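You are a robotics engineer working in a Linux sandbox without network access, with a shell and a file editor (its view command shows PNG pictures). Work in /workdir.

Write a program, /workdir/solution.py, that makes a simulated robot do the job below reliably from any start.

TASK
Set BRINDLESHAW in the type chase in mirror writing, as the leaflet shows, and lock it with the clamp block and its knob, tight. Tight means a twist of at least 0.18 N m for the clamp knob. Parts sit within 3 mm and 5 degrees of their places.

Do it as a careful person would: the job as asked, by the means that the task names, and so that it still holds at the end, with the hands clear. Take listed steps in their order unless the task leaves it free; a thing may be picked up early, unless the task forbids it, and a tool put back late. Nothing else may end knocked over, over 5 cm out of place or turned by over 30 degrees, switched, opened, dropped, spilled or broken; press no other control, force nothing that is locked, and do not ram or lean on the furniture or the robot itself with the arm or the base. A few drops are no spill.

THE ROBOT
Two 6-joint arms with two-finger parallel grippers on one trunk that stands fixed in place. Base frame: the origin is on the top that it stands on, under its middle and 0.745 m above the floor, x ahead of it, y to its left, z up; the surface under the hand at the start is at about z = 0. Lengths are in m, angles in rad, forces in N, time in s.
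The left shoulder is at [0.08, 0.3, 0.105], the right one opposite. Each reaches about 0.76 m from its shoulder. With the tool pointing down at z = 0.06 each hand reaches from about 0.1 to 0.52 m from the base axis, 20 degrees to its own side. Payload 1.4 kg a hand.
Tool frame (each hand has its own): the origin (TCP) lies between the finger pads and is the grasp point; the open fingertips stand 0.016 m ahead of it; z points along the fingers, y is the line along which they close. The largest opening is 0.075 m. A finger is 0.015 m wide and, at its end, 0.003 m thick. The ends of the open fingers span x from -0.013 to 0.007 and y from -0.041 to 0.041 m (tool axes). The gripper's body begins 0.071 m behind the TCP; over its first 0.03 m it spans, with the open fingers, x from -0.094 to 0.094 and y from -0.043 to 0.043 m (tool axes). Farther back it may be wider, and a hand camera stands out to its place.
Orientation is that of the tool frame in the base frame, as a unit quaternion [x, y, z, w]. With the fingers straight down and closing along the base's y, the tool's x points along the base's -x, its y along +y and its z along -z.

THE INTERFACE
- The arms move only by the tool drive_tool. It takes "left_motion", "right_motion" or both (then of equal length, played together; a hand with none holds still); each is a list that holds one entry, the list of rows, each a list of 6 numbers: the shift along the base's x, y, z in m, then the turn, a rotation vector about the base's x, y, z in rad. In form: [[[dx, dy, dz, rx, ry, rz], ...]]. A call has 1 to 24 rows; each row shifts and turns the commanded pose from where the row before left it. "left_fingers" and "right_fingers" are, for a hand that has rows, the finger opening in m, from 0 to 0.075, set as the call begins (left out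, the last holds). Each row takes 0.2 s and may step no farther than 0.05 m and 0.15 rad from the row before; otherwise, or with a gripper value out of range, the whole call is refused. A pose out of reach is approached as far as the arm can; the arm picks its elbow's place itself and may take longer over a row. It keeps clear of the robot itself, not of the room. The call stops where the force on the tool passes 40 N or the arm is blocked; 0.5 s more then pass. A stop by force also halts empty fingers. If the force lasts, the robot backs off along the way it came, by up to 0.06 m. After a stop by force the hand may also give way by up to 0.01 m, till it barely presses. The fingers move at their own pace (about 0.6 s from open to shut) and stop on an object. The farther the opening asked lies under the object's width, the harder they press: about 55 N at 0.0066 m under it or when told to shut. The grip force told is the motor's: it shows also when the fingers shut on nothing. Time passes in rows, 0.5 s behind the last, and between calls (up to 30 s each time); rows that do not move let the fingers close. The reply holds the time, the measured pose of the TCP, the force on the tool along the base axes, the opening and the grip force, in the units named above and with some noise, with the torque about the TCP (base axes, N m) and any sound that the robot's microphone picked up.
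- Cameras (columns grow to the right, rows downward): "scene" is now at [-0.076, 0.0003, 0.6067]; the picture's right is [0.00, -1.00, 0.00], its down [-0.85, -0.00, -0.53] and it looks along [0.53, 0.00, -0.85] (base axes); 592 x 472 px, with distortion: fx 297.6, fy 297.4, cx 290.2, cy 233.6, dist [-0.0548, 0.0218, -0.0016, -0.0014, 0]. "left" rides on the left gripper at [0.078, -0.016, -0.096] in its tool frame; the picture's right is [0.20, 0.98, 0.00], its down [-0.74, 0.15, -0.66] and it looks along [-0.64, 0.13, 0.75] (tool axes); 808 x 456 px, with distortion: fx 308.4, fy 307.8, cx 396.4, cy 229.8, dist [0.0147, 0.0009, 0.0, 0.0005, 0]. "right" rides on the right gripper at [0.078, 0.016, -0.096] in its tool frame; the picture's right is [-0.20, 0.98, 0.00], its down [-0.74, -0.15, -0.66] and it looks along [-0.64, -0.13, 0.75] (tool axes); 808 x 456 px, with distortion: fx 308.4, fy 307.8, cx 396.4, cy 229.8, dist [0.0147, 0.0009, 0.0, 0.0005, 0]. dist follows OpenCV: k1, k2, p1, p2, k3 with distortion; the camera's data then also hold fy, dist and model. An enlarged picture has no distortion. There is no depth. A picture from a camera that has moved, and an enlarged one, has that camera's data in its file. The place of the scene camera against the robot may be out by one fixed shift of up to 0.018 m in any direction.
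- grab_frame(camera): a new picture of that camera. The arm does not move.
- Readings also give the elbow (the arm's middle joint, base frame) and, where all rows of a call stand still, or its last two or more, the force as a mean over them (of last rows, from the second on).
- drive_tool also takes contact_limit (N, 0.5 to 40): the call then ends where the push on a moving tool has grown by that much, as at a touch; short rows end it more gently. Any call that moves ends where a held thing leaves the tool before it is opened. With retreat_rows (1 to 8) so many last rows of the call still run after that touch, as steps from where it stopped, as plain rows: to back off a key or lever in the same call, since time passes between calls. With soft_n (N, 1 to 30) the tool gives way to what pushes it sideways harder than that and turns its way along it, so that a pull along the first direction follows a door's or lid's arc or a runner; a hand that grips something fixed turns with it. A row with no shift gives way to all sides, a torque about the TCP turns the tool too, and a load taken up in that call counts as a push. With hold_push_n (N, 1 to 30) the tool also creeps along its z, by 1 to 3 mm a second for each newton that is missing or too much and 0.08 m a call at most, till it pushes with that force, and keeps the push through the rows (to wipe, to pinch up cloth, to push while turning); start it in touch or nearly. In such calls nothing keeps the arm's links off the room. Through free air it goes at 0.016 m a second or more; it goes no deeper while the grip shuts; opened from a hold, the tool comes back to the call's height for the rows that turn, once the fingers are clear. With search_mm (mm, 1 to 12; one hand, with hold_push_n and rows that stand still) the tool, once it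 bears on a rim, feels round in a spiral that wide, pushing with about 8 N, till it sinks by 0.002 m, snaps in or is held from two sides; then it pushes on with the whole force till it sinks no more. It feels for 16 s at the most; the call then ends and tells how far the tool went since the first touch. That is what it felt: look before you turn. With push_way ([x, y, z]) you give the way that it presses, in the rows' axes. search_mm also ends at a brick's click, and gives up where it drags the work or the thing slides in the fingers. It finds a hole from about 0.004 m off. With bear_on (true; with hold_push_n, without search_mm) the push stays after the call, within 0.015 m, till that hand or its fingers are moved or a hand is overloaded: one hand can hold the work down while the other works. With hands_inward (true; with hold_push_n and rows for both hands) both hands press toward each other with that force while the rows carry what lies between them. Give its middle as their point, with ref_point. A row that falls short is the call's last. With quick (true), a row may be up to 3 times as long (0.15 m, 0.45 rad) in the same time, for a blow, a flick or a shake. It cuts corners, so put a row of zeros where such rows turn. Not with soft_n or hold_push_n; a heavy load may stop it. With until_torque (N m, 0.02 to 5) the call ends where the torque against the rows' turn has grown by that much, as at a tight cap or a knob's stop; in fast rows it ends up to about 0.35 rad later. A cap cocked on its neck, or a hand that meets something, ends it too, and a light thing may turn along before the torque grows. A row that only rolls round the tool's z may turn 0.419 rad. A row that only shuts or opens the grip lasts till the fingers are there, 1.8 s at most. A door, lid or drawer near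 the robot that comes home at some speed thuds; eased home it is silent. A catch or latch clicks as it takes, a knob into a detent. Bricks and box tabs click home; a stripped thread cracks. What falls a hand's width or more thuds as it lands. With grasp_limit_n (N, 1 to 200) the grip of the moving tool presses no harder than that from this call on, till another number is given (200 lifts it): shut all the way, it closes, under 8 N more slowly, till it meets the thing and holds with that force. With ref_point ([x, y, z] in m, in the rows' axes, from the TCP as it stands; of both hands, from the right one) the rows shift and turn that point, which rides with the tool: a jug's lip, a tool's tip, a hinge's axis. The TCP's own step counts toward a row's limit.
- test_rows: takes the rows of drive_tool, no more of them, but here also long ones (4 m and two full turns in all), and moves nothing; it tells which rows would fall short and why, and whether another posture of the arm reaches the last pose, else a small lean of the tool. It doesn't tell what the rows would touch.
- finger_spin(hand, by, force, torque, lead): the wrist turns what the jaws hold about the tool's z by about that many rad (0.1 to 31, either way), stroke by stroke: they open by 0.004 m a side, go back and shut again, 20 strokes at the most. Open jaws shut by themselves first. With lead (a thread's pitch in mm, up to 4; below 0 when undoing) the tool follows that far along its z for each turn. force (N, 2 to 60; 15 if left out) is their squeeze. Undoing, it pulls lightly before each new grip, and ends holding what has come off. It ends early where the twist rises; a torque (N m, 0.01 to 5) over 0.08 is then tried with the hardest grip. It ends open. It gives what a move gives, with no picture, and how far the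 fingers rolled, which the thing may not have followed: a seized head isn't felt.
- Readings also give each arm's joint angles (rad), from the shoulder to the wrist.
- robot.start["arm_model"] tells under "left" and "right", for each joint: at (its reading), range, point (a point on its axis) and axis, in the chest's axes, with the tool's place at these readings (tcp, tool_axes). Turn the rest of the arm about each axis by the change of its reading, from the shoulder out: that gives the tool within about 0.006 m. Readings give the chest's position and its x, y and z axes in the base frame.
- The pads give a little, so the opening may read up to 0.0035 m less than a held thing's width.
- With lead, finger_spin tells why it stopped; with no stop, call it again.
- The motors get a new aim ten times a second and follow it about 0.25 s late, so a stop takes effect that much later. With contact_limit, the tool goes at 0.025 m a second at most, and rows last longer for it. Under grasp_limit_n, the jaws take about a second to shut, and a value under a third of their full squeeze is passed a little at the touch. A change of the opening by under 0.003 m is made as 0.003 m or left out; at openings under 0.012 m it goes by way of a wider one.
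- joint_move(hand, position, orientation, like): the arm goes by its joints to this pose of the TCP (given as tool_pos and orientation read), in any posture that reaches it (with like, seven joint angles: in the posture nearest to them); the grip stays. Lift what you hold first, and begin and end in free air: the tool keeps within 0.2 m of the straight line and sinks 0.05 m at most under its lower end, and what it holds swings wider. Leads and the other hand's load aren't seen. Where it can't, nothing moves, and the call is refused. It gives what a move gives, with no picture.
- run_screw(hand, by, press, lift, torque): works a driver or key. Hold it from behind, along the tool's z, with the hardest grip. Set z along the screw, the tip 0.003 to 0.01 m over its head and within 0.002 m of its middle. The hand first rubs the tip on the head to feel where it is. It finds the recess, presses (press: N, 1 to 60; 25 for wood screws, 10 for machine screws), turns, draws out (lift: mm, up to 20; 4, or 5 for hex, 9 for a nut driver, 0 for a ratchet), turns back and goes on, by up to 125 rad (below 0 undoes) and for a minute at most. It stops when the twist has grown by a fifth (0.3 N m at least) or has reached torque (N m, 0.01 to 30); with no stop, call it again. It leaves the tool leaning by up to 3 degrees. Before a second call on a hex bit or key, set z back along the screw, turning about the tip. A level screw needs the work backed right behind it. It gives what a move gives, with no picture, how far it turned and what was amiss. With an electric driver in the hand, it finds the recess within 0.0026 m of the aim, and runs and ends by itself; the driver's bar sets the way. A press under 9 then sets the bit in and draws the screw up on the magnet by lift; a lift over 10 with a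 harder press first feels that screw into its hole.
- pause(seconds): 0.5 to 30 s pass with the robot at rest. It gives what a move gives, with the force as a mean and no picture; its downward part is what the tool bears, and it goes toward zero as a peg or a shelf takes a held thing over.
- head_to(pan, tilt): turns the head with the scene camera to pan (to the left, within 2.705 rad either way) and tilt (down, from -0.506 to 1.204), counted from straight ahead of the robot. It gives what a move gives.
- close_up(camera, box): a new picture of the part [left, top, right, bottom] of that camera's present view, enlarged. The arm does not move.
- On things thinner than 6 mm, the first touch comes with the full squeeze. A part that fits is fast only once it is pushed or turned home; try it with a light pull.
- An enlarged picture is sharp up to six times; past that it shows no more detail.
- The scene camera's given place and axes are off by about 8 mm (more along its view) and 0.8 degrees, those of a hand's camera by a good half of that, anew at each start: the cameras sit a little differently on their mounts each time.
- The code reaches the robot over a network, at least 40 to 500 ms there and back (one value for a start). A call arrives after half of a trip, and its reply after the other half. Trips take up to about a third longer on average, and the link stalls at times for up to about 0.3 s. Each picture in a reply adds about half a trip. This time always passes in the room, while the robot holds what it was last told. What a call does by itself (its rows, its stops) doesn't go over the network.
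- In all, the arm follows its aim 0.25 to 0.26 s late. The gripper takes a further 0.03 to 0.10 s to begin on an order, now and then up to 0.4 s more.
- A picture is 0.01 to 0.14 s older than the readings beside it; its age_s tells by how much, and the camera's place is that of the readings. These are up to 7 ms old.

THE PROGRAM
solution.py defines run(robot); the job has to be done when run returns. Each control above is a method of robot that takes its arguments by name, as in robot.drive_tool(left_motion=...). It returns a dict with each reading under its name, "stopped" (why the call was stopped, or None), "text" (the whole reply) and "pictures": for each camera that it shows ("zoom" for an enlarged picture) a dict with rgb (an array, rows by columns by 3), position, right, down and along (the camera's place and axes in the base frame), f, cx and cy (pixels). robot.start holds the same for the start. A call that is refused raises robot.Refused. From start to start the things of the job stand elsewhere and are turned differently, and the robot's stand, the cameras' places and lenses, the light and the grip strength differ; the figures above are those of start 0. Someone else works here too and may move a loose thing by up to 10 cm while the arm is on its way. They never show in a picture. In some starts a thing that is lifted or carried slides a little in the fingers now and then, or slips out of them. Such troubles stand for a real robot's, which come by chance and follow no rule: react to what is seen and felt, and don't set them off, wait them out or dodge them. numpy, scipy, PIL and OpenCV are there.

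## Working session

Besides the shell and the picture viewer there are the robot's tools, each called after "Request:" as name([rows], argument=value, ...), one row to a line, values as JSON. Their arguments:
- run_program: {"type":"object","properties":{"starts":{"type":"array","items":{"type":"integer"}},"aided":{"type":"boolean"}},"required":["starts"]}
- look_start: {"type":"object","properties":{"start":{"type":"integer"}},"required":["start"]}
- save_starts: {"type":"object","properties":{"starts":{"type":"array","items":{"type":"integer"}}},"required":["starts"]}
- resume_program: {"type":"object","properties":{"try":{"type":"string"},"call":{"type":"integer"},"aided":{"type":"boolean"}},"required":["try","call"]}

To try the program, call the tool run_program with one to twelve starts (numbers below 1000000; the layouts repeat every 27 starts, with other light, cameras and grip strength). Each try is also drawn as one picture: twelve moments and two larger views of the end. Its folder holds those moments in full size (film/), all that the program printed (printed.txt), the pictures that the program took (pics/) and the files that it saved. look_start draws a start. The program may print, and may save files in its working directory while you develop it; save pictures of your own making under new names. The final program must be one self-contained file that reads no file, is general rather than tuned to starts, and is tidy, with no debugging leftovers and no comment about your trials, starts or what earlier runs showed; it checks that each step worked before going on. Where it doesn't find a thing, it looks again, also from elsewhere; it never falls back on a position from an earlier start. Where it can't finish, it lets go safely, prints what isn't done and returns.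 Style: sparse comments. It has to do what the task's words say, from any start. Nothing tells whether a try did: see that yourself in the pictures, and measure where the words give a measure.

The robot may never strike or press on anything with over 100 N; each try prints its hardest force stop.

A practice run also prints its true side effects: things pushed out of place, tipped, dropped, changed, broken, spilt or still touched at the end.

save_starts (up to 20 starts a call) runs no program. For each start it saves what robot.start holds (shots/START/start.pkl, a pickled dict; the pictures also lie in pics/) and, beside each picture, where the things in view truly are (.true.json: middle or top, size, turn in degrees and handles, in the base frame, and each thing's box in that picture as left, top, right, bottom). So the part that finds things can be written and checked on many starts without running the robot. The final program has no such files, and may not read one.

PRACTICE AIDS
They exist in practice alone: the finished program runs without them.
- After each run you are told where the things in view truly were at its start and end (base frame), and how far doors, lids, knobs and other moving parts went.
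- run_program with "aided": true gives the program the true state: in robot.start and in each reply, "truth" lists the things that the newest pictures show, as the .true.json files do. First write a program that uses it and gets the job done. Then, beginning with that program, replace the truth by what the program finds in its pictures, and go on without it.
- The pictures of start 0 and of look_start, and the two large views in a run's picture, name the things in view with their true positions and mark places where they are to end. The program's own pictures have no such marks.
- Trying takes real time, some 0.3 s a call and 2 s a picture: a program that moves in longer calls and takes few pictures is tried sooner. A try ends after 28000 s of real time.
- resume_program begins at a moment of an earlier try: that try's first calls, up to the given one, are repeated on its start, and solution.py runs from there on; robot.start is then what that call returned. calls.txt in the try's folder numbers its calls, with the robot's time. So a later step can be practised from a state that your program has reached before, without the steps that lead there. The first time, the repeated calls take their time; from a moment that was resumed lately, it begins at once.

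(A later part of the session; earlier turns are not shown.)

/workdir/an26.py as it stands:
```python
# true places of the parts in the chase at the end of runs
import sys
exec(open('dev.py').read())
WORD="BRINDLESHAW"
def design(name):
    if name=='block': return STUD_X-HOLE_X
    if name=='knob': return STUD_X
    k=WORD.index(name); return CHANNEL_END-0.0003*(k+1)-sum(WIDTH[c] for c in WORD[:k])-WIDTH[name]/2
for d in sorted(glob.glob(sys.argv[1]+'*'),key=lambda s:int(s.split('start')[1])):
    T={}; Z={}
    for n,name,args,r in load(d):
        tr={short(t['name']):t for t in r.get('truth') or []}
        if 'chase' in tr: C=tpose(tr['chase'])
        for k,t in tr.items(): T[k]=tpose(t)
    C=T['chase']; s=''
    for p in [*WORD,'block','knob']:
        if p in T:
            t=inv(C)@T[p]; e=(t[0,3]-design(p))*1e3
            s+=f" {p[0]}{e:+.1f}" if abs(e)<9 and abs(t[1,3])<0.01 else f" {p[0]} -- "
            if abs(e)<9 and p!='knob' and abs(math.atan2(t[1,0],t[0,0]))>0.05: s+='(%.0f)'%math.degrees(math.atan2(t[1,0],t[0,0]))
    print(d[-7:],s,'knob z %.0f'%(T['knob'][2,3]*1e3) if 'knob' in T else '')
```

Request:
run_program(starts=[161,188,185,212,140,221,218,208,216,211,203,195], aided=true)

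```text
start 161: the program ran to its end; ended at 1563 s after 1007 calls; force stops 0; side effects: none; picture: runs/042_start161/film.png
truly, at the start (base frame, m): type chase middle [0.117, -0.126, 0.02], turned -12.0 degrees; letter b type middle [0.238, -0.556, 0.016], turned -62.0 degrees; letter r type middle [0.191, 0.051, 0.016], turned -97.0 degrees; letter i type middle [0.147, 0.132, 0.016], turned -97.0 degrees; letter n type middle [0.214, -0.512, 0.016], turned -62.0 degrees; letter l type middle [0.286, -0.53, 0.016], turned -62.0 degrees; letter e type middle [0.21, 0.2, 0.016], turned -97.0 degrees; letter h type middle [0.198, 0.1, 0.016], turned -97.0 degrees; letter a type middle [0.153, 0.182, 0.016], turned -97.0 degrees; letter w type middle [0.141, 0.082, 0.016], turned -97.0 degrees; clamp block middle [0.268, -0.261, 0.011], turned 52.0 degrees; clamp knob middle [0.386, -0.145, 0.009], turned -9.0 degrees; leaflet middle [0.591, -0.216, 0.133], turned -91.0 degrees; letter t type middle [0.204, 0.15, 0.016], turned -97.0 degrees; right type tray middle [0.25, -0.521, 0.006], turned -62.0 degrees; left type tray middle [0.174, 0.129, 0.006], turned -97.0 degrees
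truly, at the end (base frame, m): type chase middle [0.117, -0.126, 0.02], turned -12.0 degrees; letter b type middle [0.22, -0.149, 0.024], turned -12.0 degrees; letter r type middle [0.206, -0.146, 0.024], turned -12.0 degrees; letter i type middle [0.195, -0.143, 0.024], turned -12.0 degrees; letter n type middle [0.182, -0.141, 0.024], turned -12.0 degrees; letter d type middle [0.167, -0.137, 0.024], turned -12.0 degrees; letter l type middle [0.153, -0.134, 0.024], turned -12.0 degrees; letter e type middle [0.141, -0.131, 0.024], turned -12.0 degrees; letter s type middle [0.127, -0.128, 0.024], turned -12.0 degrees; letter h type middle [0.113, -0.125, 0.024], turned -12.0 degrees; letter a type middle [0.097, -0.122, 0.024], turned -12.0 degrees; letter w type middle [0.078, -0.118, 0.024], turned -12.0 degrees; clamp block middle [0.036, -0.108, 0.022], turned -12.0 degrees; clamp knob middle [0.023, -0.105, 0.042], turned -65.0 degrees; right type tray middle [0.25, -0.521, 0.006], turned -62.0 degrees; letter c type middle [0.309, -0.574, 0.016], turned -62.0 degrees
BRINDLESHAW is set and the knob is tight.
real seconds 1443 cpu 76 calls 1007 troubles at [260]

start 188: the program ran to its end; ended at 1788 s after 965 calls; force stops 0; side effects: none; picture: runs/042_start188/film.png
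truly, at the start (base frame, m): type chase middle [0.117, -0.126, 0.02], turned -12.0 degrees; letter b type middle [0.238, -0.556, 0.016], turned -62.0 degrees; letter r type middle [0.191, 0.051, 0.016], turned -97.0 degrees; letter i type middle [0.147, 0.132, 0.016], turned -97.0 degrees; letter n type middle [0.214, -0.512, 0.016], turned -62.0 degrees; letter l type middle [0.286, -0.53, 0.016], turned -62.0 degrees; letter e type middle [0.21, 0.2, 0.016], turned -97.0 degrees; letter h type middle [0.198, 0.1, 0.016], turned -97.0 degrees; letter a type middle [0.153, 0.182, 0.016], turned -97.0 degrees; letter w type middle [0.141, 0.082, 0.016], turned -97.0 degrees; clamp block middle [0.268, -0.261, 0.011], turned 52.0 degrees; clamp knob middle [0.386, -0.145, 0.009], turned -9.0 degrees; leaflet middle [0.591, -0.216, 0.133], turned -91.0 degrees; letter t type middle [0.204, 0.15, 0.016], turned -97.0 degrees; right type tray middle [0.25, -0.521, 0.006], turned -62.0 degrees; left type tray middle [0.174, 0.129, 0.006], turned -97.0 degrees
truly, at the end (base frame, m): type chase middle [0.117, -0.126, 0.02], turned -12.0 degrees; letter b type middle [0.22, -0.149, 0.024], turned -12.0 degrees; letter r type middle [0.206, -0.146, 0.024], turned -13.0 degrees; letter i type middle [0.195, -0.143, 0.024], turned -13.0 degrees; letter n type middle [0.182, -0.14, 0.024], turned -13.0 degrees; letter d type middle [0.167, -0.137, 0.024], turned -13.0 degrees; letter l type middle [0.152, -0.134, 0.024], turned -13.0 degrees; letter e type middle [0.139, -0.131, 0.024], turned -13.0 degrees; letter s type middle [0.126, -0.128, 0.024], turned -13.0 degrees; letter h type middle [0.112, -0.125, 0.024], turned -12.0 degrees; letter a type middle [0.096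, -0.121, 0.024], turned -12.0 degrees; letter w type middle [0.077, -0.117, 0.024], turned -12.0 degrees; clamp block middle [0.037, -0.108, 0.022], turned -12.0 degrees; clamp knob middle [0.022, -0.105, 0.042], turned -104.0 degrees; right type tray middle [0.25, -0.521, 0.006], turned -62.0 degrees; letter c type middle [0.309, -0.574, 0.016], turned -62.0 degrees
BRINDLESHAW is set and the knob is tight.
real seconds 1467 cpu 68 calls 965 troubles at []

start 185: the program ran to its end; ended at 1541 s after 998 calls; force stops 0; side effects: none; picture: runs/042_start185/film.png
truly, at the start (base frame, m): type chase middle [0.156, 0.017, 0.02], turned -98.0 degrees; letter r type middle [0.359, 0.261, 0.016], turned -67.0 degrees; letter i type middle [0.28, 0.309, 0.016], turned -67.0 degrees; letter n type middle [0.168, -0.307, 0.016], turned -90.0 degrees; letter d type middle [0.222, -0.307, 0.016], turned -90.0 degrees; letter l type middle [0.222, -0.357, 0.016], turned -90.0 degrees; letter e type middle [0.301, 0.399, 0.016], turned -67.0 degrees; letter s type middle [0.222, -0.257, 0.016], turned -90.0 degrees; letter h type middle [0.34, 0.307, 0.016], turned -67.0 degrees; letter a type middle [0.261, 0.355, 0.016], turned -67.0 degrees; letter w type middle [0.3, 0.263, 0.016], turned -67.0 degrees; clamp block middle [0.4, 0.041, 0.011], turned -68.0 degrees; clamp knob middle [0.29, -0.024, 0.009], turned -10.0 degrees; letter t type middle [0.32, 0.353, 0.016], turned -67.0 degrees; left type tray middle [0.305, 0.319, 0.006], turned -67.0 degrees; right type tray middle [0.195, -0.332, 0.006], turned -90.0 degrees
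truly, at the end (base frame, m): type chase middle [0.156, 0.018, 0.02], turned -98.0 degrees; letter b type middle [0.142, -0.087, 0.024], turned -98.0 degrees; letter r type middle [0.144, -0.073, 0.024], turned -98.0 degrees; letter i type middle [0.145, -0.061, 0.024], turned -98.0 degrees; letter n type middle [0.147, -0.048, 0.024], turned -98.0 degrees; letter d type middle [0.149, -0.033, 0.024], turned -98.0 degrees; letter l type middle [0.151, -0.019, 0.024], turned -98.0 degrees; letter e type middle [0.153, -0.006, 0.024], turned -98.0 degrees; letter s type middle [0.155, 0.007, 0.024], turned -98.0 degrees; letter h type middle [0.157, 0.022, 0.024], turned -98.0 degrees; letter a type middle [0.159, 0.038, 0.024], turned -98.0 degrees; letter w type middle [0.162, 0.058, 0.024], turned -98.0 degrees; clamp block middle [0.167, 0.099, 0.022], turned -98.0 degrees; clamp knob middle [0.17, 0.113, 0.042], turned 73.0 degrees; letter c type middle [0.223, -0.407, 0.016], turned -90.0 degrees; right type tray middle [0.195, -0.332, 0.006], turned -90.0 degrees
BRINDLESHAW is set and the knob is tight.
real seconds 1380 cpu 92 calls 997 troubles at [221, 354, 360, 365, 369, 377, 381, 388, 397, 403, 472, 556, 959]

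start 212: the program ran to its end; ended at 1352 s after 912 calls; force stops 0; side effects: none; picture: runs/042_start212/film.png
truly, at the start (base frame, m): type chase middle [0.156, 0.017, 0.02], turned -98.0 degrees; letter r type middle [0.359, 0.261, 0.016], turned -67.0 degrees; letter i type middle [0.28, 0.309, 0.016], turned -67.0 degrees; letter n type middle [0.168, -0.307, 0.016], turned -90.0 degrees; letter d type middle [0.222, -0.307, 0.016], turned -90.0 degrees; letter l type middle [0.222, -0.357, 0.016], turned -90.0 degrees; letter e type middle [0.301, 0.399, 0.016], turned -67.0 degrees; letter s type middle [0.222, -0.257, 0.016], turned -90.0 degrees; letter h type middle [0.34, 0.307, 0.016], turned -67.0 degrees; letter a type middle [0.261, 0.355, 0.016], turned -67.0 degrees; letter w type middle [0.3, 0.263, 0.016], turned -67.0 degrees; clamp block middle [0.4, 0.041, 0.011], turned -68.0 degrees; clamp knob middle [0.29, -0.024, 0.009], turned -10.0 degrees; letter t type middle [0.32, 0.353, 0.016], turned -67.0 degrees; left type tray middle [0.305, 0.319, 0.006], turned -67.0 degrees; right type tray middle [0.195, -0.332, 0.006], turned -90.0 degrees
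truly, at the end (base frame, m): type chase middle [0.156, 0.018, 0.02], turned -98.0 degrees; letter b type middle [0.142, -0.087, 0.024], turned -98.0 degrees; letter r type middle [0.143, -0.073, 0.024], turned -98.0 degrees; letter i type middle [0.145, -0.061, 0.024], turned -98.0 degrees; letter n type middle [0.147, -0.049, 0.024], turned -98.0 degrees; letter d type middle [0.149, -0.033, 0.024], turned -98.0 degrees; letter l type middle [0.151, -0.019, 0.024], turned -98.0 degrees; letter e type middle [0.153, -0.006, 0.024], turned -98.0 degrees; letter s type middle [0.154, 0.008, 0.024], turned -98.0 degrees; letter h type middle [0.157, 0.023, 0.024], turned -98.0 degrees; letter a type middle [0.159, 0.039, 0.024], turned -98.0 degrees; letter w type middle [0.161, 0.058, 0.024], turned -98.0 degrees; clamp block middle [0.167, 0.099, 0.022], turned -98.0 degrees; clamp knob middle [0.169, 0.113, 0.042], turned 74.0 degrees; letter c type middle [0.223, -0.407, 0.016], turned -90.0 degrees; right type tray middle [0.195, -0.332, 0.006], turned -90.0 degrees
BRINDLESHAW is set and the knob is tight.
real seconds 1215 cpu 89 calls 910 troubles at [219, 344, 350, 357, 366, 370, 376, 384, 392, 399, 857, 872]

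start 140: the program ran to its end; ended at 1337 s after 690 calls; force stops 0; side effects: none; picture: runs/042_start140/film.png
truly, at the start (base frame, m): type chase middle [0.169, 0.123, 0.02], turned -134.0 degrees; letter b type middle [0.25, -0.183, 0.016], turned -67.0 degrees; letter r type middle [0.376, 0.343, 0.016], turned -92.0 degrees; letter i type middle [0.325, 0.42, 0.016], turned -92.0 degrees; letter n type middle [0.231, -0.137, 0.016], turned -67.0 degrees; letter d type middle [0.281, -0.116, 0.016], turned -67.0 degrees; letter l type middle [0.3, -0.162, 0.016], turned -67.0 degrees; letter e type middle [0.381, 0.493, 0.016], turned -92.0 degrees; letter s type middle [0.261, -0.07, 0.016], turned -67.0 degrees; letter h type middle [0.378, 0.393, 0.016], turned -92.0 degrees; letter a type middle [0.327, 0.47, 0.016], turned -92.0 degrees; letter w type middle [0.323, 0.37, 0.016], turned -92.0 degrees; clamp block middle [0.343, 0.056, 0.011], turned -63.0 degrees; clamp knob middle [0.173, 0.292, 0.009], turned -5.0 degrees; letter c type middle [0.32, -0.208, 0.016], turned -67.0 degrees; left type tray middle [0.352, 0.419, 0.006], turned -92.0 degrees
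truly, at the end (base frame, m): type chase middle [0.169, 0.123, 0.02], turned -134.0 degrees; letter b type middle [0.095, 0.048, 0.024], turned -134.0 degrees; letter r type middle [0.105, 0.058, 0.024], turned -134.0 degrees; letter i type middle [0.114, 0.066, 0.024], turned -134.0 degrees; letter n type middle [0.122, 0.076, 0.024], turned -134.0 degrees; letter d type middle [0.134, 0.086, 0.024], turned -134.0 degrees; letter l type middle [0.144, 0.097, 0.024], turned -134.0 degrees; letter e type middle [0.153, 0.107, 0.024], turned -134.0 degrees; letter s type middle [0.163, 0.116, 0.024], turned -134.0 degrees; letter h type middle [0.172, 0.127, 0.024], turned -134.0 degrees; letter a type middle [0.184, 0.139, 0.024], turned -134.0 degrees; letter w type middle [0.197, 0.153, 0.024], turned -134.0 degrees; clamp block middle [0.226, 0.182, 0.022], turned -134.0 degrees; clamp knob middle [0.237, 0.193, 0.042], turned 18.0 degrees; left type tray middle [0.352, 0.419, 0.006], turned -92.0 degrees; letter t type middle [0.38, 0.443, 0.016], turned -92.0 degrees
BRINDLESHAW is set and the knob is tight.
real seconds 1135 cpu 91 calls 690 troubles at [75, 307, 507, 516, 523, 562]

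start 221: the program ran to its end; ended at 1057 s after 705 calls; force stops 0; side effects: none; picture: runs/042_start221/film.png
truly, at the start (base frame, m): type chase middle [0.169, 0.123, 0.02], turned -134.0 degrees; letter b type middle [0.25, -0.183, 0.016], turned -67.0 degrees; letter r type middle [0.376, 0.343, 0.016], turned -92.0 degrees; letter i type middle [0.325, 0.42, 0.016], turned -92.0 degrees; letter n type middle [0.231, -0.137, 0.016], turned -67.0 degrees; letter d type middle [0.281, -0.116, 0.016], turned -67.0 degrees; letter l type middle [0.3, -0.162, 0.016], turned -67.0 degrees; letter e type middle [0.381, 0.493, 0.016], turned -92.0 degrees; letter s type middle [0.261, -0.07, 0.016], turned -67.0 degrees; letter h type middle [0.378, 0.393, 0.016], turned -92.0 degrees; letter a type middle [0.327, 0.47, 0.016], turned -92.0 degrees; letter w type middle [0.323, 0.37, 0.016], turned -92.0 degrees; clamp block middle [0.343, 0.056, 0.011], turned -63.0 degrees; clamp knob middle [0.173, 0.292, 0.009], turned -5.0 degrees; letter c type middle [0.32, -0.208, 0.016], turned -67.0 degrees; left type tray middle [0.352, 0.419, 0.006], turned -92.0 degrees
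truly, at the end (base frame, m): type chase middle [0.169, 0.124, 0.02], turned -134.0 degrees; letter b type middle [0.096, 0.048, 0.024], turned -134.0 degrees; letter r type middle [0.105, 0.058, 0.024], turned -134.0 degrees; letter i type middle [0.114, 0.066, 0.024], turned -134.0 degrees; letter n type middle [0.123, 0.075, 0.024], turned -134.0 degrees; letter d type middle [0.134, 0.086, 0.024], turned -134.0 degrees; letter l type middle [0.143, 0.097, 0.024], turned -134.0 degrees; letter e type middle [0.152, 0.106, 0.024], turned -134.0 degrees; letter s type middle [0.162, 0.116, 0.024], turned -134.0 degrees; letter h type middle [0.172, 0.126, 0.024], turned -134.0 degrees; letter a type middle [0.183, 0.138, 0.024], turned -134.0 degrees; letter w type middle [0.198, 0.153, 0.024], turned -134.0 degrees; clamp block middle [0.226, 0.182, 0.022], turned -134.0 degrees; clamp knob middle [0.237, 0.193, 0.042], turned -90.0 degrees; left type tray middle [0.352, 0.419, 0.006], turned -92.0 degrees; letter t type middle [0.38, 0.443, 0.016], turned -92.0 degrees
BRINDLESHAW is set and the knob is tight.
real seconds 1022 cpu 68 calls 705 troubles at [555, 565, 571]

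start 218: the program ran to its end; ended at 1343 s after 862 calls; force stops 0; side effects: none; picture: runs/042_start218/film.png
truly, at the start (base frame, m): type chase middle [0.326, -0.223, 0.02], turned 61.0 degrees; letter b type middle [0.146, -0.568, 0.016], turned -51.0 degrees; letter r type middle [0.356, -0.018, 0.016], turned -86.0 degrees; letter i type middle [0.297, 0.054, 0.016], turned -86.0 degrees; letter n type middle [0.115, -0.529, 0.016], turned -51.0 degrees; letter d type middle [0.157, -0.495, 0.016], turned -51.0 degrees; letter l type middle [0.188, -0.534, 0.016], turned -51.0 degrees; letter e type middle [0.346, 0.132, 0.016], turned -86.0 degrees; letter s type middle [0.126, -0.456, 0.016], turned -51.0 degrees; letter h type middle [0.352, 0.032, 0.016], turned -86.0 degrees; letter a type middle [0.294, 0.104, 0.016], turned -86.0 degrees; letter w type middle [0.3, 0.004, 0.016], turned -86.0 degrees; clamp block middle [0.139, -0.247, 0.011], turned 60.0 degrees; clamp knob middle [0.326, -0.439, 0.009], turned 116.0 degrees; leaflet middle [0.569, -0.267, 0.133], turned -98.0 degrees; letter t type middle [0.349, 0.082, 0.016], turned -86.0 degrees
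truly, at the end (base frame, m): type chase middle [0.326, -0.223, 0.02], turned 61.0 degrees; letter b type middle [0.377, -0.131, 0.024], turned 60.0 degrees; letter r type middle [0.37, -0.143, 0.024], turned 60.0 degrees; letter i type middle [0.364, -0.154, 0.024], turned 60.0 degrees; letter n type middle [0.358, -0.165, 0.024], turned 60.0 degrees; letter d type middle [0.351, -0.179, 0.024], turned 60.0 degrees; letter l type middle [0.344, -0.191, 0.024], turned 60.0 degrees; letter e type middle [0.337, -0.202, 0.024], turned 60.0 degrees; letter s type middle [0.331, -0.214, 0.024], turned 60.0 degrees; letter h type middle [0.324, -0.227, 0.024], turned 60.0 degrees; letter a type middle [0.316, -0.242, 0.024], turned 60.0 degrees; letter w type middle [0.307, -0.259, 0.024], turned 61.0 degrees; clamp block middle [0.286, -0.295, 0.022], turned 61.0 degrees; clamp knob middle [0.279, -0.308, 0.042], turned 99.0 degrees; right type tray middle [0.152, -0.532, 0.006], turned -51.0 degrees; letter c type middle [0.22, -0.574, 0.016], turned -51.0 degrees
BRINDLESHAW is set and the knob is tight.
real seconds 1224 cpu 74 calls 862 troubles at [632]

start 208: the program ran to its end; ended at 1040 s after 620 calls; force stops 0; side effects: none; picture: runs/042_start208/film.png
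truly, at the start (base frame, m): type chase middle [0.237, -0.241, 0.02], turned -129.0 degrees; letter b type middle [0.177, -0.527, 0.016], turned -115.0 degrees; letter r type middle [0.373, -0.022, 0.016], turned -87.0 degrees; letter i type middle [0.316, 0.051, 0.016], turned -87.0 degrees; letter n type middle [0.198, -0.482, 0.016], turned -115.0 degrees; letter d type middle [0.247, -0.505, 0.016], turned -115.0 degrees; letter l type middle [0.226, -0.55, 0.016], turned -115.0 degrees; letter e type middle [0.367, 0.128, 0.016], turned -87.0 degrees; letter h type middle [0.371, 0.028, 0.016], turned -87.0 degrees; letter a type middle [0.314, 0.101, 0.016], turned -87.0 degrees; letter w type middle [0.318, 0.001, 0.016], turned -87.0 degrees; clamp block middle [0.108, -0.01, 0.011], turned 132.0 degrees; clamp knob middle [0.412, -0.427, 0.009], turned 138.0 degrees; letter t type middle [0.369, 0.078, 0.016], turned -87.0 degrees; leaflet middle [0.575, -0.114, 0.133], turned -93.0 degrees; left type tray middle [0.343, 0.052, 0.006], turned -87.0 degrees
truly, at the end (base frame, m): type chase middle [0.237, -0.241, 0.02], turned -129.0 degrees; letter b type middle [0.172, -0.324, 0.024], turned -129.0 degrees; letter r type middle [0.18, -0.313, 0.024], turned -129.0 degrees; letter i type middle [0.188, -0.304, 0.024], turned -129.0 degrees; letter n type middle [0.196, -0.294, 0.024], turned -129.0 degrees; letter d type middle [0.205, -0.282, 0.024], turned -129.0 degrees; letter l type middle [0.214, -0.271, 0.024], turned -129.0 degrees; letter e type middle [0.222, -0.261, 0.024], turned -129.0 degrees; letter s type middle [0.231, -0.25, 0.024], turned -129.0 degrees; letter h type middle [0.24, -0.238, 0.024], turned -129.0 degrees; letter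 a type middle [0.25, -0.226, 0.024], turned -129.0 degrees; letter w type middle [0.262, -0.209, 0.024], turned -129.0 degrees; clamp block middle [0.289, -0.177, 0.022], turned -129.0 degrees; clamp knob middle [0.298, -0.166, 0.042], turned 106.0 degrees; right type tray middle [0.212, -0.516, 0.006], turned -115.0 degrees; letter c type middle [0.204, -0.595, 0.016], turned -115.0 degrees
BRINDLESHAW is set and the knob is tight.
real seconds 980 cpu 59 calls 620 troubles at []

start 216: the program ran to its end; ended at 1427 s after 777 calls; force stops 0; side effects: none; picture: runs/042_start216/film.png
truly, at the start (base frame, m): type chase middle [0.193, 0.12, 0.02], turned -75.0 degrees; letter b type middle [0.209, -0.255, 0.016], turned -101.0 degrees; letter r type middle [0.389, 0.195, 0.016], turned -91.0 degrees; letter i type middle [0.336, 0.271, 0.016], turned -91.0 degrees; letter n type middle [0.219, -0.206, 0.016], turned -101.0 degrees; letter d type middle [0.272, -0.217, 0.016], turned -101.0 degrees; letter l type middle [0.262, -0.266, 0.016], turned -101.0 degrees; letter e type middle [0.391, 0.345, 0.016], turned -91.0 degrees; letter s type middle [0.282, -0.168, 0.016], turned -101.0 degrees; letter h type middle [0.39, 0.245, 0.016], turned -91.0 degrees; letter a type middle [0.337, 0.321, 0.016], turned -91.0 degrees; letter w type middle [0.336, 0.221, 0.016], turned -91.0 degrees; clamp block middle [0.419, -0.031, 0.011], turned 20.0 degrees; clamp knob middle [0.241, -0.074, 0.009], turned 82.0 degrees; letter t type middle [0.391, 0.295, 0.016], turned -91.0 degrees; left type tray middle [0.363, 0.27, 0.006], turned -91.0 degrees
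truly, at the end (base frame, m): type chase middle [0.194, 0.12, 0.02], turned -76.0 degrees; letter b type middle [0.22, 0.018, 0.024], turned -76.0 degrees; letter r type middle [0.217, 0.032, 0.024], turned -76.0 degrees; letter i type middle [0.213, 0.043, 0.024], turned -76.0 degrees; letter n type middle [0.211, 0.056, 0.024], turned -76.0 degrees; letter d type middle [0.206, 0.071, 0.024], turned -75.0 degrees; letter l type middle [0.202, 0.085, 0.024], turned -75.0 degrees; letter e type middle [0.199, 0.097, 0.024], turned -75.0 degrees; letter s type middle [0.196, 0.111, 0.024], turned -75.0 degrees; letter h type middle [0.192, 0.125, 0.024], turned -75.0 degrees; letter a type middle [0.188, 0.141, 0.024], turned -75.0 degrees; letter w type middle [0.183, 0.16, 0.024], turned -75.0 degrees; clamp block middle [0.173, 0.2, 0.022], turned -75.0 degrees; clamp knob middle [0.169, 0.214, 0.042], turned -94.0 degrees; letter c type middle [0.252, -0.315, 0.016], turned -101.0 degrees; right type tray middle [0.24, -0.236, 0.006], turned -101.0 degrees
BRINDLESHAW is set and the knob is tight.
real seconds 1248 cpu 62 calls 777 troubles at []

start 211: the program ran to its end; ended at 1250 s after 645 calls; force stops 0; side effects: none; picture: runs/042_start211/film.png
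truly, at the start (base frame, m): type chase middle [0.199, -0.008, 0.02], turned -175.0 degrees; letter b type middle [0.264, -0.258, 0.016], turned -98.0 degrees; letter r type middle [0.298, 0.134, 0.016], turned -95.0 degrees; letter i type middle [0.25, 0.213, 0.016], turned -95.0 degrees; letter n type middle [0.271, -0.209, 0.016], turned -98.0 degrees; letter d type middle [0.325, -0.217, 0.016], turned -98.0 degrees; letter l type middle [0.318, -0.266, 0.016], turned -98.0 degrees; letter e type middle [0.311, 0.283, 0.016], turned -95.0 degrees; letter s type middle [0.332, -0.167, 0.016], turned -98.0 degrees; letter h type middle [0.302, 0.183, 0.016], turned -95.0 degrees; letter a type middle [0.255, 0.263, 0.016], turned -95.0 degrees; letter w type middle [0.246, 0.163, 0.016], turned -95.0 degrees; clamp block middle [0.079, 0.14, 0.011], turned -128.0 degrees; clamp knob middle [0.124, -0.123, 0.009], turned -72.0 degrees; letter c type middle [0.31, -0.316, 0.016], turned -98.0 degrees; letter t type middle [0.306, 0.233, 0.016], turned -95.0 degrees
truly, at the end (base frame, m): type chase middle [0.198, -0.008, 0.02], turned -175.0 degrees; letter b type middle [0.093, -0.017, 0.024], turned -175.0 degrees; letter r type middle [0.107, -0.016, 0.024], turned -175.0 degrees; letter i type middle [0.119, -0.015, 0.024], turned -175.0 degrees; letter n type middle [0.132, -0.014, 0.024], turned -175.0 degrees; letter d type middle [0.148, -0.012, 0.024], turned -175.0 degrees; letter l type middle [0.162, -0.011, 0.024], turned -175.0 degrees; letter e type middle [0.175, -0.01, 0.024], turned -175.0 degrees; letter s type middle [0.188, -0.009, 0.024], turned -175.0 degrees; letter h type middle [0.203, -0.008, 0.024], turned -175.0 degrees; letter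 a type middle [0.219, -0.006, 0.024], turned -175.0 degrees; letter w type middle [0.239, -0.005, 0.024], turned -175.0 degrees; clamp block middle [0.28, -0.001, 0.022], turned -175.0 degrees; clamp knob middle [0.295, 0.0, 0.042], turned -19.0 degrees; letter c type middle [0.31, -0.316, 0.016], turned -98.0 degrees; letter t type middle [0.306, 0.233, 0.016], turned -95.0 degrees
BRINDLESHAW is set and the knob is tight.
real seconds 1116 cpu 60 calls 645 troubles at []

start 203: the program ran to its end; ended at 1459 s after 798 calls; force stops 0; side effects: none; picture: runs/042_start203/film.png
truly, at the start (base frame, m): type chase middle [0.188, -0.101, 0.02], turned 163.0 degrees; letter b type middle [0.244, -0.454, 0.016], turned -88.0 degrees; letter r type middle [0.229, 0.03, 0.016], turned -89.0 degrees; letter i type middle [0.173, 0.104, 0.016], turned -89.0 degrees; letter n type middle [0.242, -0.404, 0.016], turned -88.0 degrees; letter d type middle [0.296, -0.403, 0.016], turned -88.0 degrees; letter l type middle [0.298, -0.453, 0.016], turned -88.0 degrees; letter e type middle [0.225, 0.18, 0.016], turned -89.0 degrees; letter s type middle [0.295, -0.353, 0.016], turned -88.0 degrees; letter h type middle [0.227, 0.08, 0.016], turned -89.0 degrees; letter a type middle [0.172, 0.154, 0.016], turned -89.0 degrees; letter w type middle [0.174, 0.054, 0.016], turned -89.0 degrees; clamp block middle [0.408, -0.263, 0.011], turned 85.0 degrees; letter c type middle [0.3, -0.503, 0.016], turned -88.0 degrees; right type tray middle [0.27, -0.429, 0.006], turned -88.0 degrees; letter t type middle [0.226, 0.13, 0.016], turned -89.0 degrees
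truly, at the end (base frame, m): type chase middle [0.188, -0.101, 0.02], turned 163.0 degrees; letter b type middle [0.087, -0.069, 0.024], turned 163.0 degrees; letter r type middle [0.1, -0.073, 0.024], turned 162.0 degrees; letter i type middle [0.112, -0.077, 0.024], turned 162.0 degrees; letter n type middle [0.124, -0.081, 0.024], turned 163.0 degrees; letter d type middle [0.139, -0.086, 0.024], turned 163.0 degrees; letter l type middle [0.152, -0.09, 0.024], turned 163.0 degrees; letter e type middle [0.165, -0.093, 0.024], turned 163.0 degrees; letter s type middle [0.178, -0.098, 0.024], turned 162.0 degrees; letter h type middle [0.192, -0.102, 0.024], turned 162.0 degrees; letter a type middle [0.208, -0.107, 0.024], turned 162.0 degrees; letter w type middle [0.226, -0.113, 0.024], turned 163.0 degrees; clamp block middle [0.266, -0.125, 0.022], turned 163.0 degrees; clamp knob middle [0.28, -0.13, 0.042], turned 128.0 degrees; right type tray middle [0.27, -0.429, 0.006], turned -88.0 degrees; letter c type middle [0.3, -0.503, 0.016], turned -88.0 degrees
BRINDLESHAW is set and the knob is tight.
real seconds 1228 cpu 77 calls 798 troubles at [206, 739, 751, 763]

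start 195: the program ran to its end; ended at 1724 s after 954 calls; force stops 0; side effects: none; picture: runs/042_start195/film.png
truly, at the start (base frame, m): type chase middle [0.209, -0.102, 0.02], turned -144.0 degrees; letter b type middle [0.301, -0.458, 0.016], turned -85.0 degrees; letter r type middle [0.292, 0.098, 0.016], turned -101.0 degrees; letter i type middle [0.254, 0.182, 0.016], turned -101.0 degrees; letter n type middle [0.297, -0.408, 0.016], turned -85.0 degrees; letter d type middle [0.351, -0.403, 0.016], turned -85.0 degrees; letter l type middle [0.355, -0.453, 0.016], turned -85.0 degrees; letter e type middle [0.322, 0.245, 0.016], turned -101.0 degrees; letter s type middle [0.346, -0.354, 0.016], turned -85.0 degrees; letter h type middle [0.302, 0.147, 0.016], turned -101.0 degrees; letter a type middle [0.264, 0.231, 0.016], turned -101.0 degrees; letter w type middle [0.244, 0.133, 0.016], turned -101.0 degrees; clamp block middle [0.165, 0.065, 0.011], turned 100.0 degrees; clamp knob middle [0.113, -0.427, 0.009], turned -96.0 degrees; letter t type middle [0.312, 0.196, 0.016], turned -101.0 degrees; right type tray middle [0.326, -0.431, 0.006], turned -85.0 degrees
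truly, at the end (base frame, m): type chase middle [0.208, -0.102, 0.02], turned -144.0 degrees; letter b type middle [0.123, -0.165, 0.024], turned -144.0 degrees; letter r type middle [0.134, -0.156, 0.024], turned -144.0 degrees; letter i type middle [0.144, -0.149, 0.024], turned -144.0 degrees; letter n type middle [0.155, -0.142, 0.024], turned -144.0 degrees; letter d type middle [0.167, -0.132, 0.024], turned -144.0 degrees; letter l type middle [0.179, -0.124, 0.024], turned -144.0 degrees; letter e type middle [0.189, -0.116, 0.024], turned -144.0 degrees; letter s type middle [0.201, -0.108, 0.024], turned -144.0 degrees; letter h type middle [0.212, -0.1, 0.024], turned -143.0 degrees; letter a type middle [0.225, -0.09, 0.024], turned -143.0 degrees; letter w type middle [0.241, -0.078, 0.024], turned -144.0 degrees; clamp block middle [0.275, -0.054, 0.022], turned -144.0 degrees; clamp knob middle [0.287, -0.045, 0.042], turned 67.0 degrees; right type tray middle [0.326, -0.431, 0.006], turned -85.0 degrees; letter c type middle [0.359, -0.503, 0.016], turned -85.0 degrees
BRINDLESHAW is set and the knob is tight.
real seconds 1478 cpu 131 calls 954 troubles at [421, 454, 484, 697, 706]
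```

```bash
cd /workdir; cp -r src src_v10b; cp solution.py sol_dev042.py; python3 an26.py runs/042_ | cut -c1-200; for s in 212 185; do echo == $s; grep -E "TROUBLE|LIMIT|direct N|relay N|WRONG" runs/042_start$s/notes.txt | cut -c1-130; done
```

```text
tart140  B-0.9 R-0.7 I-0.4 N-0.2 D+0.2 L-0.4 E-0.6 S-0.0 H+0.7 A+0.3 W+0.7 b+0.4 k-0.1 knob z 33
tart161  B-0.7 R-0.7 I+0.2 N+0.1 D+0.4 L+0.4 E+1.3 S+1.0 H+1.6 A+1.8 W+2.0 b-0.5 k+1.2 knob z 33
tart185  B-0.3 R-0.1 I+0.1 N-0.0 D+0.7 L+0.9 E+1.0 S+1.8 H+1.6 A+2.0 W+1.3 b+0.7 k+1.5 knob z 33
tart188  B-0.7 R-0.7 I+0.2 N-0.1 D+0.4 L-0.6 E-0.7 S-0.0 H+0.6 A+0.6 W+0.8 b+0.5 k+0.2 knob z 33
tart195  B-0.5 R-0.3 I-0.2 N-0.2 D+0.0 L-0.1 E+0.4 S-0.0 H+1.3 A+1.4 W+1.0 b+0.0 k+0.1 knob z 33
tart203  B-0.3 R+0.4 I+0.1 N+0.4 D+0.5 L+1.2 E+1.1 S+1.2 H+1.6 A+1.3 W+1.9 b+0.8 k+1.0 knob z 33
tart208  B-0.9 R-0.1 I+0.2 N+0.4 D+1.2 L+1.3 E+1.8 S+1.6 H+1.5 A+2.4 W+1.2 b-0.0 k+0.8 knob z 33
tart211  B-0.9 R-0.6 I-0.3 N-0.3 D-0.6 L-0.3 E-0.1 S+0.8 H+0.7 A+1.1 W+0.7 b+0.2 k+0.2 knob z 33
tart212  B-0.3 R+0.0 I+0.1 N+1.0 D+0.7 L+0.9 E+1.0 S+1.0 H+0.6 A+1.0 W+1.5 b+0.7 k+1.6 knob z 33
tart216  B-1.0 R-1.0 I-0.3 N-0.4 D-0.3 L-0.6 E+0.3 S-0.0 H+0.3 A+0.4 W+0.3 b-0.3 k+0.2 knob z 33
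tart218  B-1.1 R-0.6 I-0.8 N-0.4 D-0.2 L+0.2 E+0.5 S+1.1 H+1.2 A+0.8 W+1.1 b+0.1 k+0.4 knob z 33
tart221  B-0.9 R+0.0 I+0.3 N+0.6 D+0.9 L+1.0 E+1.5 S+1.4 H+2.2 A+2.4 W+0.8 b+1.1 k+0.6 knob z 33
== 212
219 LIMIT [  -75.4  -669.0  2434.1  1378.3  1593.5 -1586.8] -0.0002519857756564138
219 TROUBLE Stopped('out of reach')
341 direct N right 0.89 [3.1 0.0 0.0]
344 LIMIT [  263.8  -604.3  2391.8  1342.2  1584.9 -1220.8] 0.011742772222298957
344 TROUBLE Stopped('out of reach')
346 direct N right 1.39 [3.1 0.0 0.3]
350 LIMIT [  575.5  -512.8  2500.3  1256.3  1719.2 -1018.9] 0.007863767968921307
350 TROUBLE Stopped('out of reach')
353 direct N right 2.38 [ 3.1 -0.0 -0.3]
357 LIMIT [  112.9  -676.3  2476.1  1316.8  1421.1 -1484.4] 0.001020527599478795
357 TROUBLE Stopped('out of reach')
360 relay N right 1.79 [0.0 3.1 0.0] 0.09 [240.0 -60.0]
366 LIMIT [-409.5 -613.8 2444.5 1309.6 1584.2 1150.0] -0.0004573085206438215
366 TROUBLE Stopped('out of reach')
369 relay N right 2.22 [3.1 0.0 0.5] 0.08 [ 220.0 -100.0]
370 LIMIT [-422.9 -616.7 2418.1 1335.4 1581.1 1130.9] -0.000555568996285935
370 TROUBLE Stopped('out of reach')
376 TROUBLE Trouble('N lies elsewhere')
378 relay N right 2.37 [-0.0 -2.8 -0.0] 0.08 [ 220.0 -100.0]
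384 LIMIT [-721.7 -412.8 2451.6 1299.4 1356.8  806.5] 0.0017302255126360432
384 TROUBLE Stopped('out of reach')
387 relay N right 2.84 [0.0 2.8 0.0] 0.08 [ 220.0 -100.0]
392 LIMIT [ 100.1 -628.5 2396.4 1412.1 1920.3 1598.7] 0.001257455378223079
392 TROUBLE Stopped('out of reach')
394 relay N right 3.25 [ 3.1 -0.0 -0.5] 0.08 [ 220.0 -100.0]
399 TROUBLE Trouble('N lies elsewhere')
401 relay N right 3.4 [ 2.9 -0.0  0.4] 0.08 [ 220.0 -100.0]
422 direct N right 1.81 [3.1 0.0 0.0]
857 TROUBLE Stopped('stopped in row 23 (left hand): the held thing left the tool; the commanded pose is now the measured one')
872 TROUBLE Stopped('stopped in row 16 (left hand): the held thing left the tool; the commanded pose is now the measured one')
== 185
221 LIMIT [  -68.9  -674.2  2439.1  1370.2  1593.2 -1576.1] -0.00032303900054527976
221 TROUBLE Stopped('out of reach')
351 direct N right 1.23 [3.1 0.0 0.0]
354 LIMIT [  236.5  -596.9  2380.8  1351.4  1587.8 -1171.5] 0.010424582543008569
354 TROUBLE Stopped('out of reach')
356 direct N right 1.59 [3.1 0.0 0.3]
360 LIMIT [  582.5  -525.1  2497.0  1263.9  1720.8 -1016.7] 0.007156940710411669
360 TROUBLE Stopped('out of reach')
363 direct N right 2.44 [ 3.1 -0.0 -0.3]
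365 TROUBLE Stopped('the arm did not follow')
369 TROUBLE Stopped('the arm did not follow')
371 relay N right 1.93 [-0.0 -2.8 -0.0] 0.08 [ 220.0 -100.0]
377 LIMIT [-727.0 -414.2 2450.6 1301.6 1358.8  794.3] 0.0005421685621738188
377 TROUBLE Stopped('out of reach')
380 relay N right 2.31 [0.0 3.1 0.0] 0.08 [ 220.0 -100.0]
381 LIMIT [-713.3 -445.5 2414.6 1349.7 1360.7  811.6] 0.002008278264822935
381 TROUBLE Stopped('out of reach')
383 relay N right 2.32 [3.1 0.0 0.5] 0.08 [ 220.0 -100.0]
388 LIMIT [ 648.0 -462.9 2504.4 1274.2 1801.6 -938.3] 0.004465053316955384
388 TROUBLE Stopped('out of reach')
391 relay N right 2.62 [0.0 2.8 0.0] 0.08 [ 220.0 -100.0]
397 LIMIT [ 128.1 -653.2 2406.4 1422.0 1940.8 1690.8] 0.0014169557010207355
397 TROUBLE Stopped('out of reach')
399 relay N right 3.06 [ 3.1 -0.0 -0.5] 0.08 [ 220.0 -100.0]
403 LIMIT [ -244.5  -601.8  2404.1  1437.1  1271.6 -1837.2] 0.003443575787455364
403 TROUBLE Stopped('out of reach')
405 relay N right 3.19 [-0.0 -3.1  0.3] 0.08 [ 220.0 -100.0]
427 direct N right 1.81 [3.1 0.0 0.0]
472 TROUBLE Stopped('stopped in row 5 (right hand): the held thing left the tool; the commanded pose is now the measured one')
556 TROUBLE Trouble('E cannot be set from here')
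959 TROUBLE Stopped('stopped in row 20 (left hand): the held thing left the tool; the commanded pose is now the measured one')
```

```bash
cd /workdir && for s in 161 140 221 218 203 195; do echo == $s; grep -E "TROUBLE|LIMIT|WRONG" runs/042_start$s/notes.txt | cut -c1-130; done
```

```text
== 161
49    truth L [-633.4  253.3    0.0  142.6] WRONG
260 TROUBLE Trouble('L is not where it was')
== 140
75 TROUBLE Trouble('B lies elsewhere')
307 TROUBLE Stopped('stopped in row 6 (left hand): the held thing left the tool; the commanded pose is now the measured one')
507 LIMIT [-269.1 -460.7 2479.2 1184.5 1522.0  935.9] 0.004668713486246765
507 TROUBLE Stopped('out of reach')
516 LIMIT [  335.1  -487.6  2454.3  1230.2  1531.8 -1058.3] 0.003426282713202536
516 TROUBLE Stopped('out of reach')
523 TROUBLE Trouble('knob is not where it was')
562 LIMIT [-287.1 -527.5 2484.3 1233.6 1529.2 1194.9] 0.008813879014224013
562 TROUBLE Stopped('out of reach')
== 221
555 LIMIT [-273.0 -483.5 2472.1 1196.4 1525.6  957.0] 0.00428093761409388
555 TROUBLE Stopped('out of reach')
565 TROUBLE Trouble('knob is not under the hand')
571 LIMIT [  346.8  -488.5  2456.8  1223.2  1527.3 -1046.6] 0.0038791270727832425
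571 TROUBLE Stopped('out of reach')
== 218
632 LIMIT [1339.8  752.4 1177.1  687.1 1144.5 -616.3] 0.0013253326820536811
632 TROUBLE Stopped('out of reach')
== 203
206 TROUBLE Trouble('B is not where it was')
739 TROUBLE Stopped('stopped in row 16 (right hand): the held thing left the tool; the commanded pose is now the measured one')
751 TROUBLE Stopped('stopped in row 19 (right hand): the held thing left the tool; the commanded pose is now the measured one')
763 TROUBLE Stopped('stopped in row 16 (right hand): the held thing left the tool; the commanded pose is now the measured one')
== 195
421 TROUBLE Stopped('stopped in row 7 (right hand): the held thing left the tool; the commanded pose is now the measured one')
454 TROUBLE Trouble('L0 lies elsewhere')
484 TROUBLE Trouble('L is not where it was')
697 TROUBLE Stopped('stopped in row 6 (right hand): the held thing left the tool; the commanded pose is now the measured one')
706 TROUBLE Trouble('W lies another way up')
```

```bash
cd /workdir && grep -n -B12 -A3 "WRONG" runs/042_start161/notes.txt | cut -c1-150; grep -n -B8 -A12 "TROUBLE" runs/042_start161/notes.txt | cut -c1-150; sed -n 70,130p src/devlog.py
```

```text
145-44 route right 0 12 0.025
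146-47 contrast 0.0
147-48 contrast 1.73
148-48 verify right block 0.74 0.51 246 [ 0.0 -0.6 -0.2  0.6 -0.0  4.1]
149-48    truth block [-11.7   1.2   0.5  -2.6] 
150-49 verify right L 0.81 0.77 88 [ 0.4  0.3  1.4  0.0 -0.0 -1.8]
151-49 verify right H 0.86 0.83 104 [ 0.4 -0.1  0.2 -0.0  0.1 -1.7]
152-49 verify right W 0.79 0.78 119 [ 1.2  0.5  1.6  0.2  0.2 -2.1]
153-49 verify right I 0.79 0.75 94 [ 0.1  0.3  0.0 -0.3  0.0  0.1]
154-49 verify right L 0.72 0.64 93 [ 5.6 -0.4 -0.7  0.3  0.1 -5.0]
155-49 verify right R 0.84 0.82 107 [-0.7 -0.6  0.1 -0.0  0.1 -1.9]
156-49 MOVED 220157 L
157:49    truth L [-633.4  253.3    0.0  142.6] WRONG
158-49    truth H [ 2.9  3.2 -0.0 -1.6] 
159-49    truth W [ 2.2  1.9  0.1 -1.7] 
160-49    truth I [ 1.4  3.9  0.0 -0.4] 
426-260 verify right L 0.82 0.81 88 [ 3.8  0.1 -1.1  0.5 -0.3 -3.1]
427-260 verify right T 0.91 0.92 100 [-2.0  0.4 -1.0 -0.4  0.1 -3.3]
428-260 verify right L 0.26 0.26 98 [-0.1  0.2  0.5  0.0  0.1 -2.9]
429-260 verify right T 0.21 0.21 101 [-0.8  0.3 -0.1 -0.0 -0.0  3.9]
430-260 verify right L 0.31 0.32 88 [ 1.0 -0.2 -0.4  0.0  0.0  2.7]
431-260 verify right T 0.19 0.19 102 [-0.3 -1.7  1.1  0.1  0.0 -1.5]
432-260 verify right I 0.2 0.2 96 [ 0.7 -0.4 -0.6  0.1  0.0 -1.8]
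433-260 verify right L 0.11 0.12 103 [-0.3  0.7 -0.2 -0.0 -0.0 -3.8]
434:260 TROUBLE Trouble('L is not where it was')
435-265 verify right L 0.83 0.82 88 [ 3.7  0.2 -1.4  0.5 -0.2 -3.3]
436-265 verify right T 0.89 0.91 100 [-1.8  0.3 -1.2 -0.4  0.1 -3.3]
437-265 verify right L 0.26 0.25 98 [-1.3  4.4  2.9 -0.1  0.1 -2.7]
438-265 verify right T 0.24 0.25 101 [-0.4  0.3  0.0  0.0 -0.0  2.7]
439-265 verify right L 0.29 0.31 88 [ 0.7  0.4  0.4 -0.0  0.1  4.1]
440-265 verify right I 0.22 0.23 90 [ 0.4  0.1 -0.2  0.1  0.0 -1.3]
441-265 verify right I 0.2 0.22 96 [ 0.9  0.5 -0.6  0.0  0.1 -4.9]
442-265 verify right L 0.13 0.14 103 [-0.4 -0.0 -0.1  0.0 -0.0 -4.2]
443-271 verify scene L 0.79 0.72 94 [ 6.3  1.4 -5.3  0.1 -0.1  3.8]
444-271 verify scene L 0.18 0.19 98 [ 1.2  0.6  0.0 -0.0 -0.0  0.3]
445-271 NEW L
446-271    truth L [  3.5 -28.0  -0.1  -1.5] 

def show(tag, views, model, t):
    import sys
    if sys._getframe(2).f_code.co_name == "best_lie":
        return
    for k, v in enumerate(views):
        im = np.ascontiguousarray(v.rgb[:, :, ::-1].astype(np.uint8))
        if v.hidden is not None:
            cv2.drawContours(im, cv2.findContours((v.hidden > 0.5).astype(np.uint8), cv2.RETR_LIST, cv2.CHAIN_APPROX_SIMPLE)[0], -1, (255, 0, 255), 1)
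        e = model(apply(inv(t), v.eye[:3, 3]))
        for u in v.project(apply(t, e[:, :3])):
            if abs(u).max() < 3000:
                cv2.circle(im, tuple(np.round(u * 8).astype(int).tolist()), 10, (0, 255, 0), -1, cv2.LINE_AA, 3)
        cv2.imwrite(f"fit_{LOG.n:04d}_{tag}_{k}.jpg", im)


def _short(n):
    n = n.split()
    return n[1].upper() if n[0] == "letter" else n[0] if n[-1] == "tray" else {"leaflet": "card"}.get(n[-1], n[-1])


def true_pose(name):
    for n, t in LOG.truth.items():
        if _short(n) == name:
            return pose((*t["centre"][:2], t["foot_top_z"][0]), (0, 0, math.radians(t["yaw"])))


def check(camera, name, w):
    t = true_pose(part_of(name))
    if fallen(name):
        tr = [v for n, v in LOG.truth.items() if _short(n) == part_of(name)]
        note("   truth", name, apply(w[name], size_of(name) * (0, 0, 0.5)) * 1e3, rotvec(w[name]) * 57.3, tr and (tr[0]["centre"], tr[0].get("tilt"), tr[0]["yaw"], tr[0]["foot_top_z"]).__repr__())
    elif t is not None:
        d = difference(t, w[name], np.zeros(3)) * U
        note("   truth", name, d[[0, 1, 2, 5]], "WRONG" if np.abs(d[:2]).max() > 45 or (abs(d[5]) > 10 and name != "knob") else "")


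def state():
    return str([(t["yaw"], t["centre"]) for n, t in LOG.truth.items() if "knob" in n or "chase" in n])


def devend(job):
    if "chase" in job.world:
        job.head.turn(math.atan2(job.world["chase"][1, 3], job.world["chase"][0, 3]))
        job.look(job.head)


_read = Arm.read


def _reading(self, reply):
    _read(self, reply)
    self.force = np.array(reply[self.name + "_force"])


Arm.read = _reading
```

```bash
cd /workdir && grep -n -B8 -A14 "knob is not" runs/042_start140/notes.txt | cut -c1-150;  grep -n -B8 -A5 "knob is not" runs/042_start221/notes.txt | cut -c1-150; grep -B8 -A8 "B is not" runs/042_start203/notes.txt | cut -c1-150; ls runs/042_start161 | head -20; ls runs/042_start161/pics | head -5
```

```text
734-515    truth knob [16.4  4.6 -0.2 16.6] 
735-516 LIMIT [  335.1  -487.6  2454.3  1230.2  1531.8 -1058.3] 0.003426282713202536
736-516 STOPPED out of reach [ 22.9  35.5  84.6 -98.5  22.1  39.0]
737-516 TROUBLE Stopped('out of reach')
738-519 direct knob left 1.49 [1.6 2.7 0.0]
739-520 reset aim True [-1.6  1.5 -1.1 -0.3  0.1 -1.6]
740-520 route left 0 7 0.022
741-522 follow knob 0.89 0.92 12 [ 1.0 -1.0 -0.1  0.0 -0.1  0.1]
742:523 TROUBLE Trouble('knob is not where it was')
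743-534 verify scene knob 0.37 0.37 164 [-2.3  2.0 -0.1 -0.0 -0.0 -2.1]
744-535 verify scene knob 0.24 0.23 156 [ 1.2  2.5  0.6 -0.0 -0.0 -2.6]
745-536 FALLEN scene knob1 0.8 28 [104.0  61.7 -37.1] [ -6.7   1.6 136.7]
746-537 FALLEN scene knob1 0.39 42 [126.6  25.6  12.1] [ -0.0  -1.9 -44.3]
747-538 FALLEN scene knob1 0.51 38 [280.9 185.5   5.9] [ -1.7   0.8 139.4]
748-542 verify scene knob 0.36 0.33 162 [-3.4 -0.9 -0.3 -0.0 -0.1 -2.3]
749-543 verify scene knob 0.26 0.26 164 [ 2.1  2.1 -0.0 -0.0 -0.0 -2.0]
750-544 FALLEN scene knob1 0.62 27 [105.4  61.9 -18.6] [-11.5  13.8 135.1]
751-545 FALLEN scene knob1 0.52 45 [187.4 153.0  -4.1] [-19.1  -0.4 135.9]
752-546 FALLEN scene knob1 0.56 33 [281.1 193.3   1.2] [  -0.6    0.1 -133.4]
753-550 verify scene knob 0.33 0.31 164 [ 0.3  1.1 -0.1 -0.1 -0.0 -0.6]
754-551 verify scene knob 0.2 0.19 158 [ 3.0  2.8  1.2 -0.0 -0.1  0.7]
755-552 FALLEN scene knob1 0.51 58 [94.0 56.5  5.8] [ -2.9   1.8 136.8]
756-553 FALLEN scene knob1 0.69 30 [132.5  22.4   0.6] [ -2.4  -7.2 -42.7]
799-558 direct knob left 1.31 [2.2 2.2 0.0]
800-559 reset aim True [-0.6  0.6 -0.3 -0.3  0.0  1.1]
801-559 route left 3 43 0.022
802-562 follow knob 0.95 0.94 73 [-1.2 -3.6 -0.4  0.0  0.3  0.3]
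803-562    truth knob [16.3  6.0 -0.4 47.3] 
804-563 settle [ 0.8 -1.0 -0.0] [ 1.5 -4.7  3.3  1.3  2.7 -6.4]
805-564 settle [ 0.5 -0.4  0.9] [ 0.2 -3.0  5.6 -3.4 -0.3 -7.3]
806-565 follow knob 0.0 0.0 0 [0.0 0.0 0.0 0.0 0.0 0.0]
807:565 TROUBLE Trouble('knob is not under the hand')
808-568 direct knob left 1.19 [2.7 1.6 0.0]
809-568 route left 0 7 0.012
810-570 follow knob 0.93 0.92 82 [-1.3 -2.0 -0.5  0.2  0.1 -0.3]
811-570    truth knob [16.3  5.4 -0.4 47.2] 
812-571 LIMIT [  346.8  -488.5  2456.8  1223.2  1527.3 -1046.6] 0.0038791270727832425
180 route left 0 45 0.025
186 route left 0 12 0.025
187 route right 0 33 0.025
193 route right 0 45 0.025
199 route right 0 12 0.025
202 direct B right 1.05 [0.0 2.8 0.0]
202 route right 0 13 0.025
204 follow B 0.03 0.03 111 [-1.5 -1.0 -0.9 -0.2  0.2  0.0]
206 TROUBLE Trouble('B is not where it was')
211 verify right knob 0.92 0.92 164 [-2.3 -2.3  1.2 -0.6  0.4 -0.4]
211 NEW knob
211    truth knob [  -6.1    2.0    0.1 -165.4] 
212 verify right B 0.92 0.91 100 [ 0.0 -0.3  0.7 -0.1 -0.1  3.1]
212 NEW B
212    truth B [2.6 9.2 0.1 0.9] 
212 direct B right 1.43 [0.0 2.8 0.0]
212 route right 0 3 0.025
calls.txt
film
film.png
fit_0005_card_0.jpg
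fit_0006_chase_0.jpg
fit_0006_chase_1.jpg
fit_0007_block_0.jpg
fit_0007_block_1.jpg
fit_0008_knob_0.jpg
fit_0008_knob_1.jpg
fit_0009_A_0.jpg
fit_0009_E_0.jpg
fit_0009_H_0.jpg
fit_0009_I_0.jpg
fit_0009_L_0.jpg
fit_0009_R_0.jpg
fit_0009_T_0.jpg
fit_0009_W_0.jpg
fit_0012_card_0.jpg
fit_0013_I_0.jpg
000_left.json
000_left.png
000_right.json
000_right.png
000_scene.json
```

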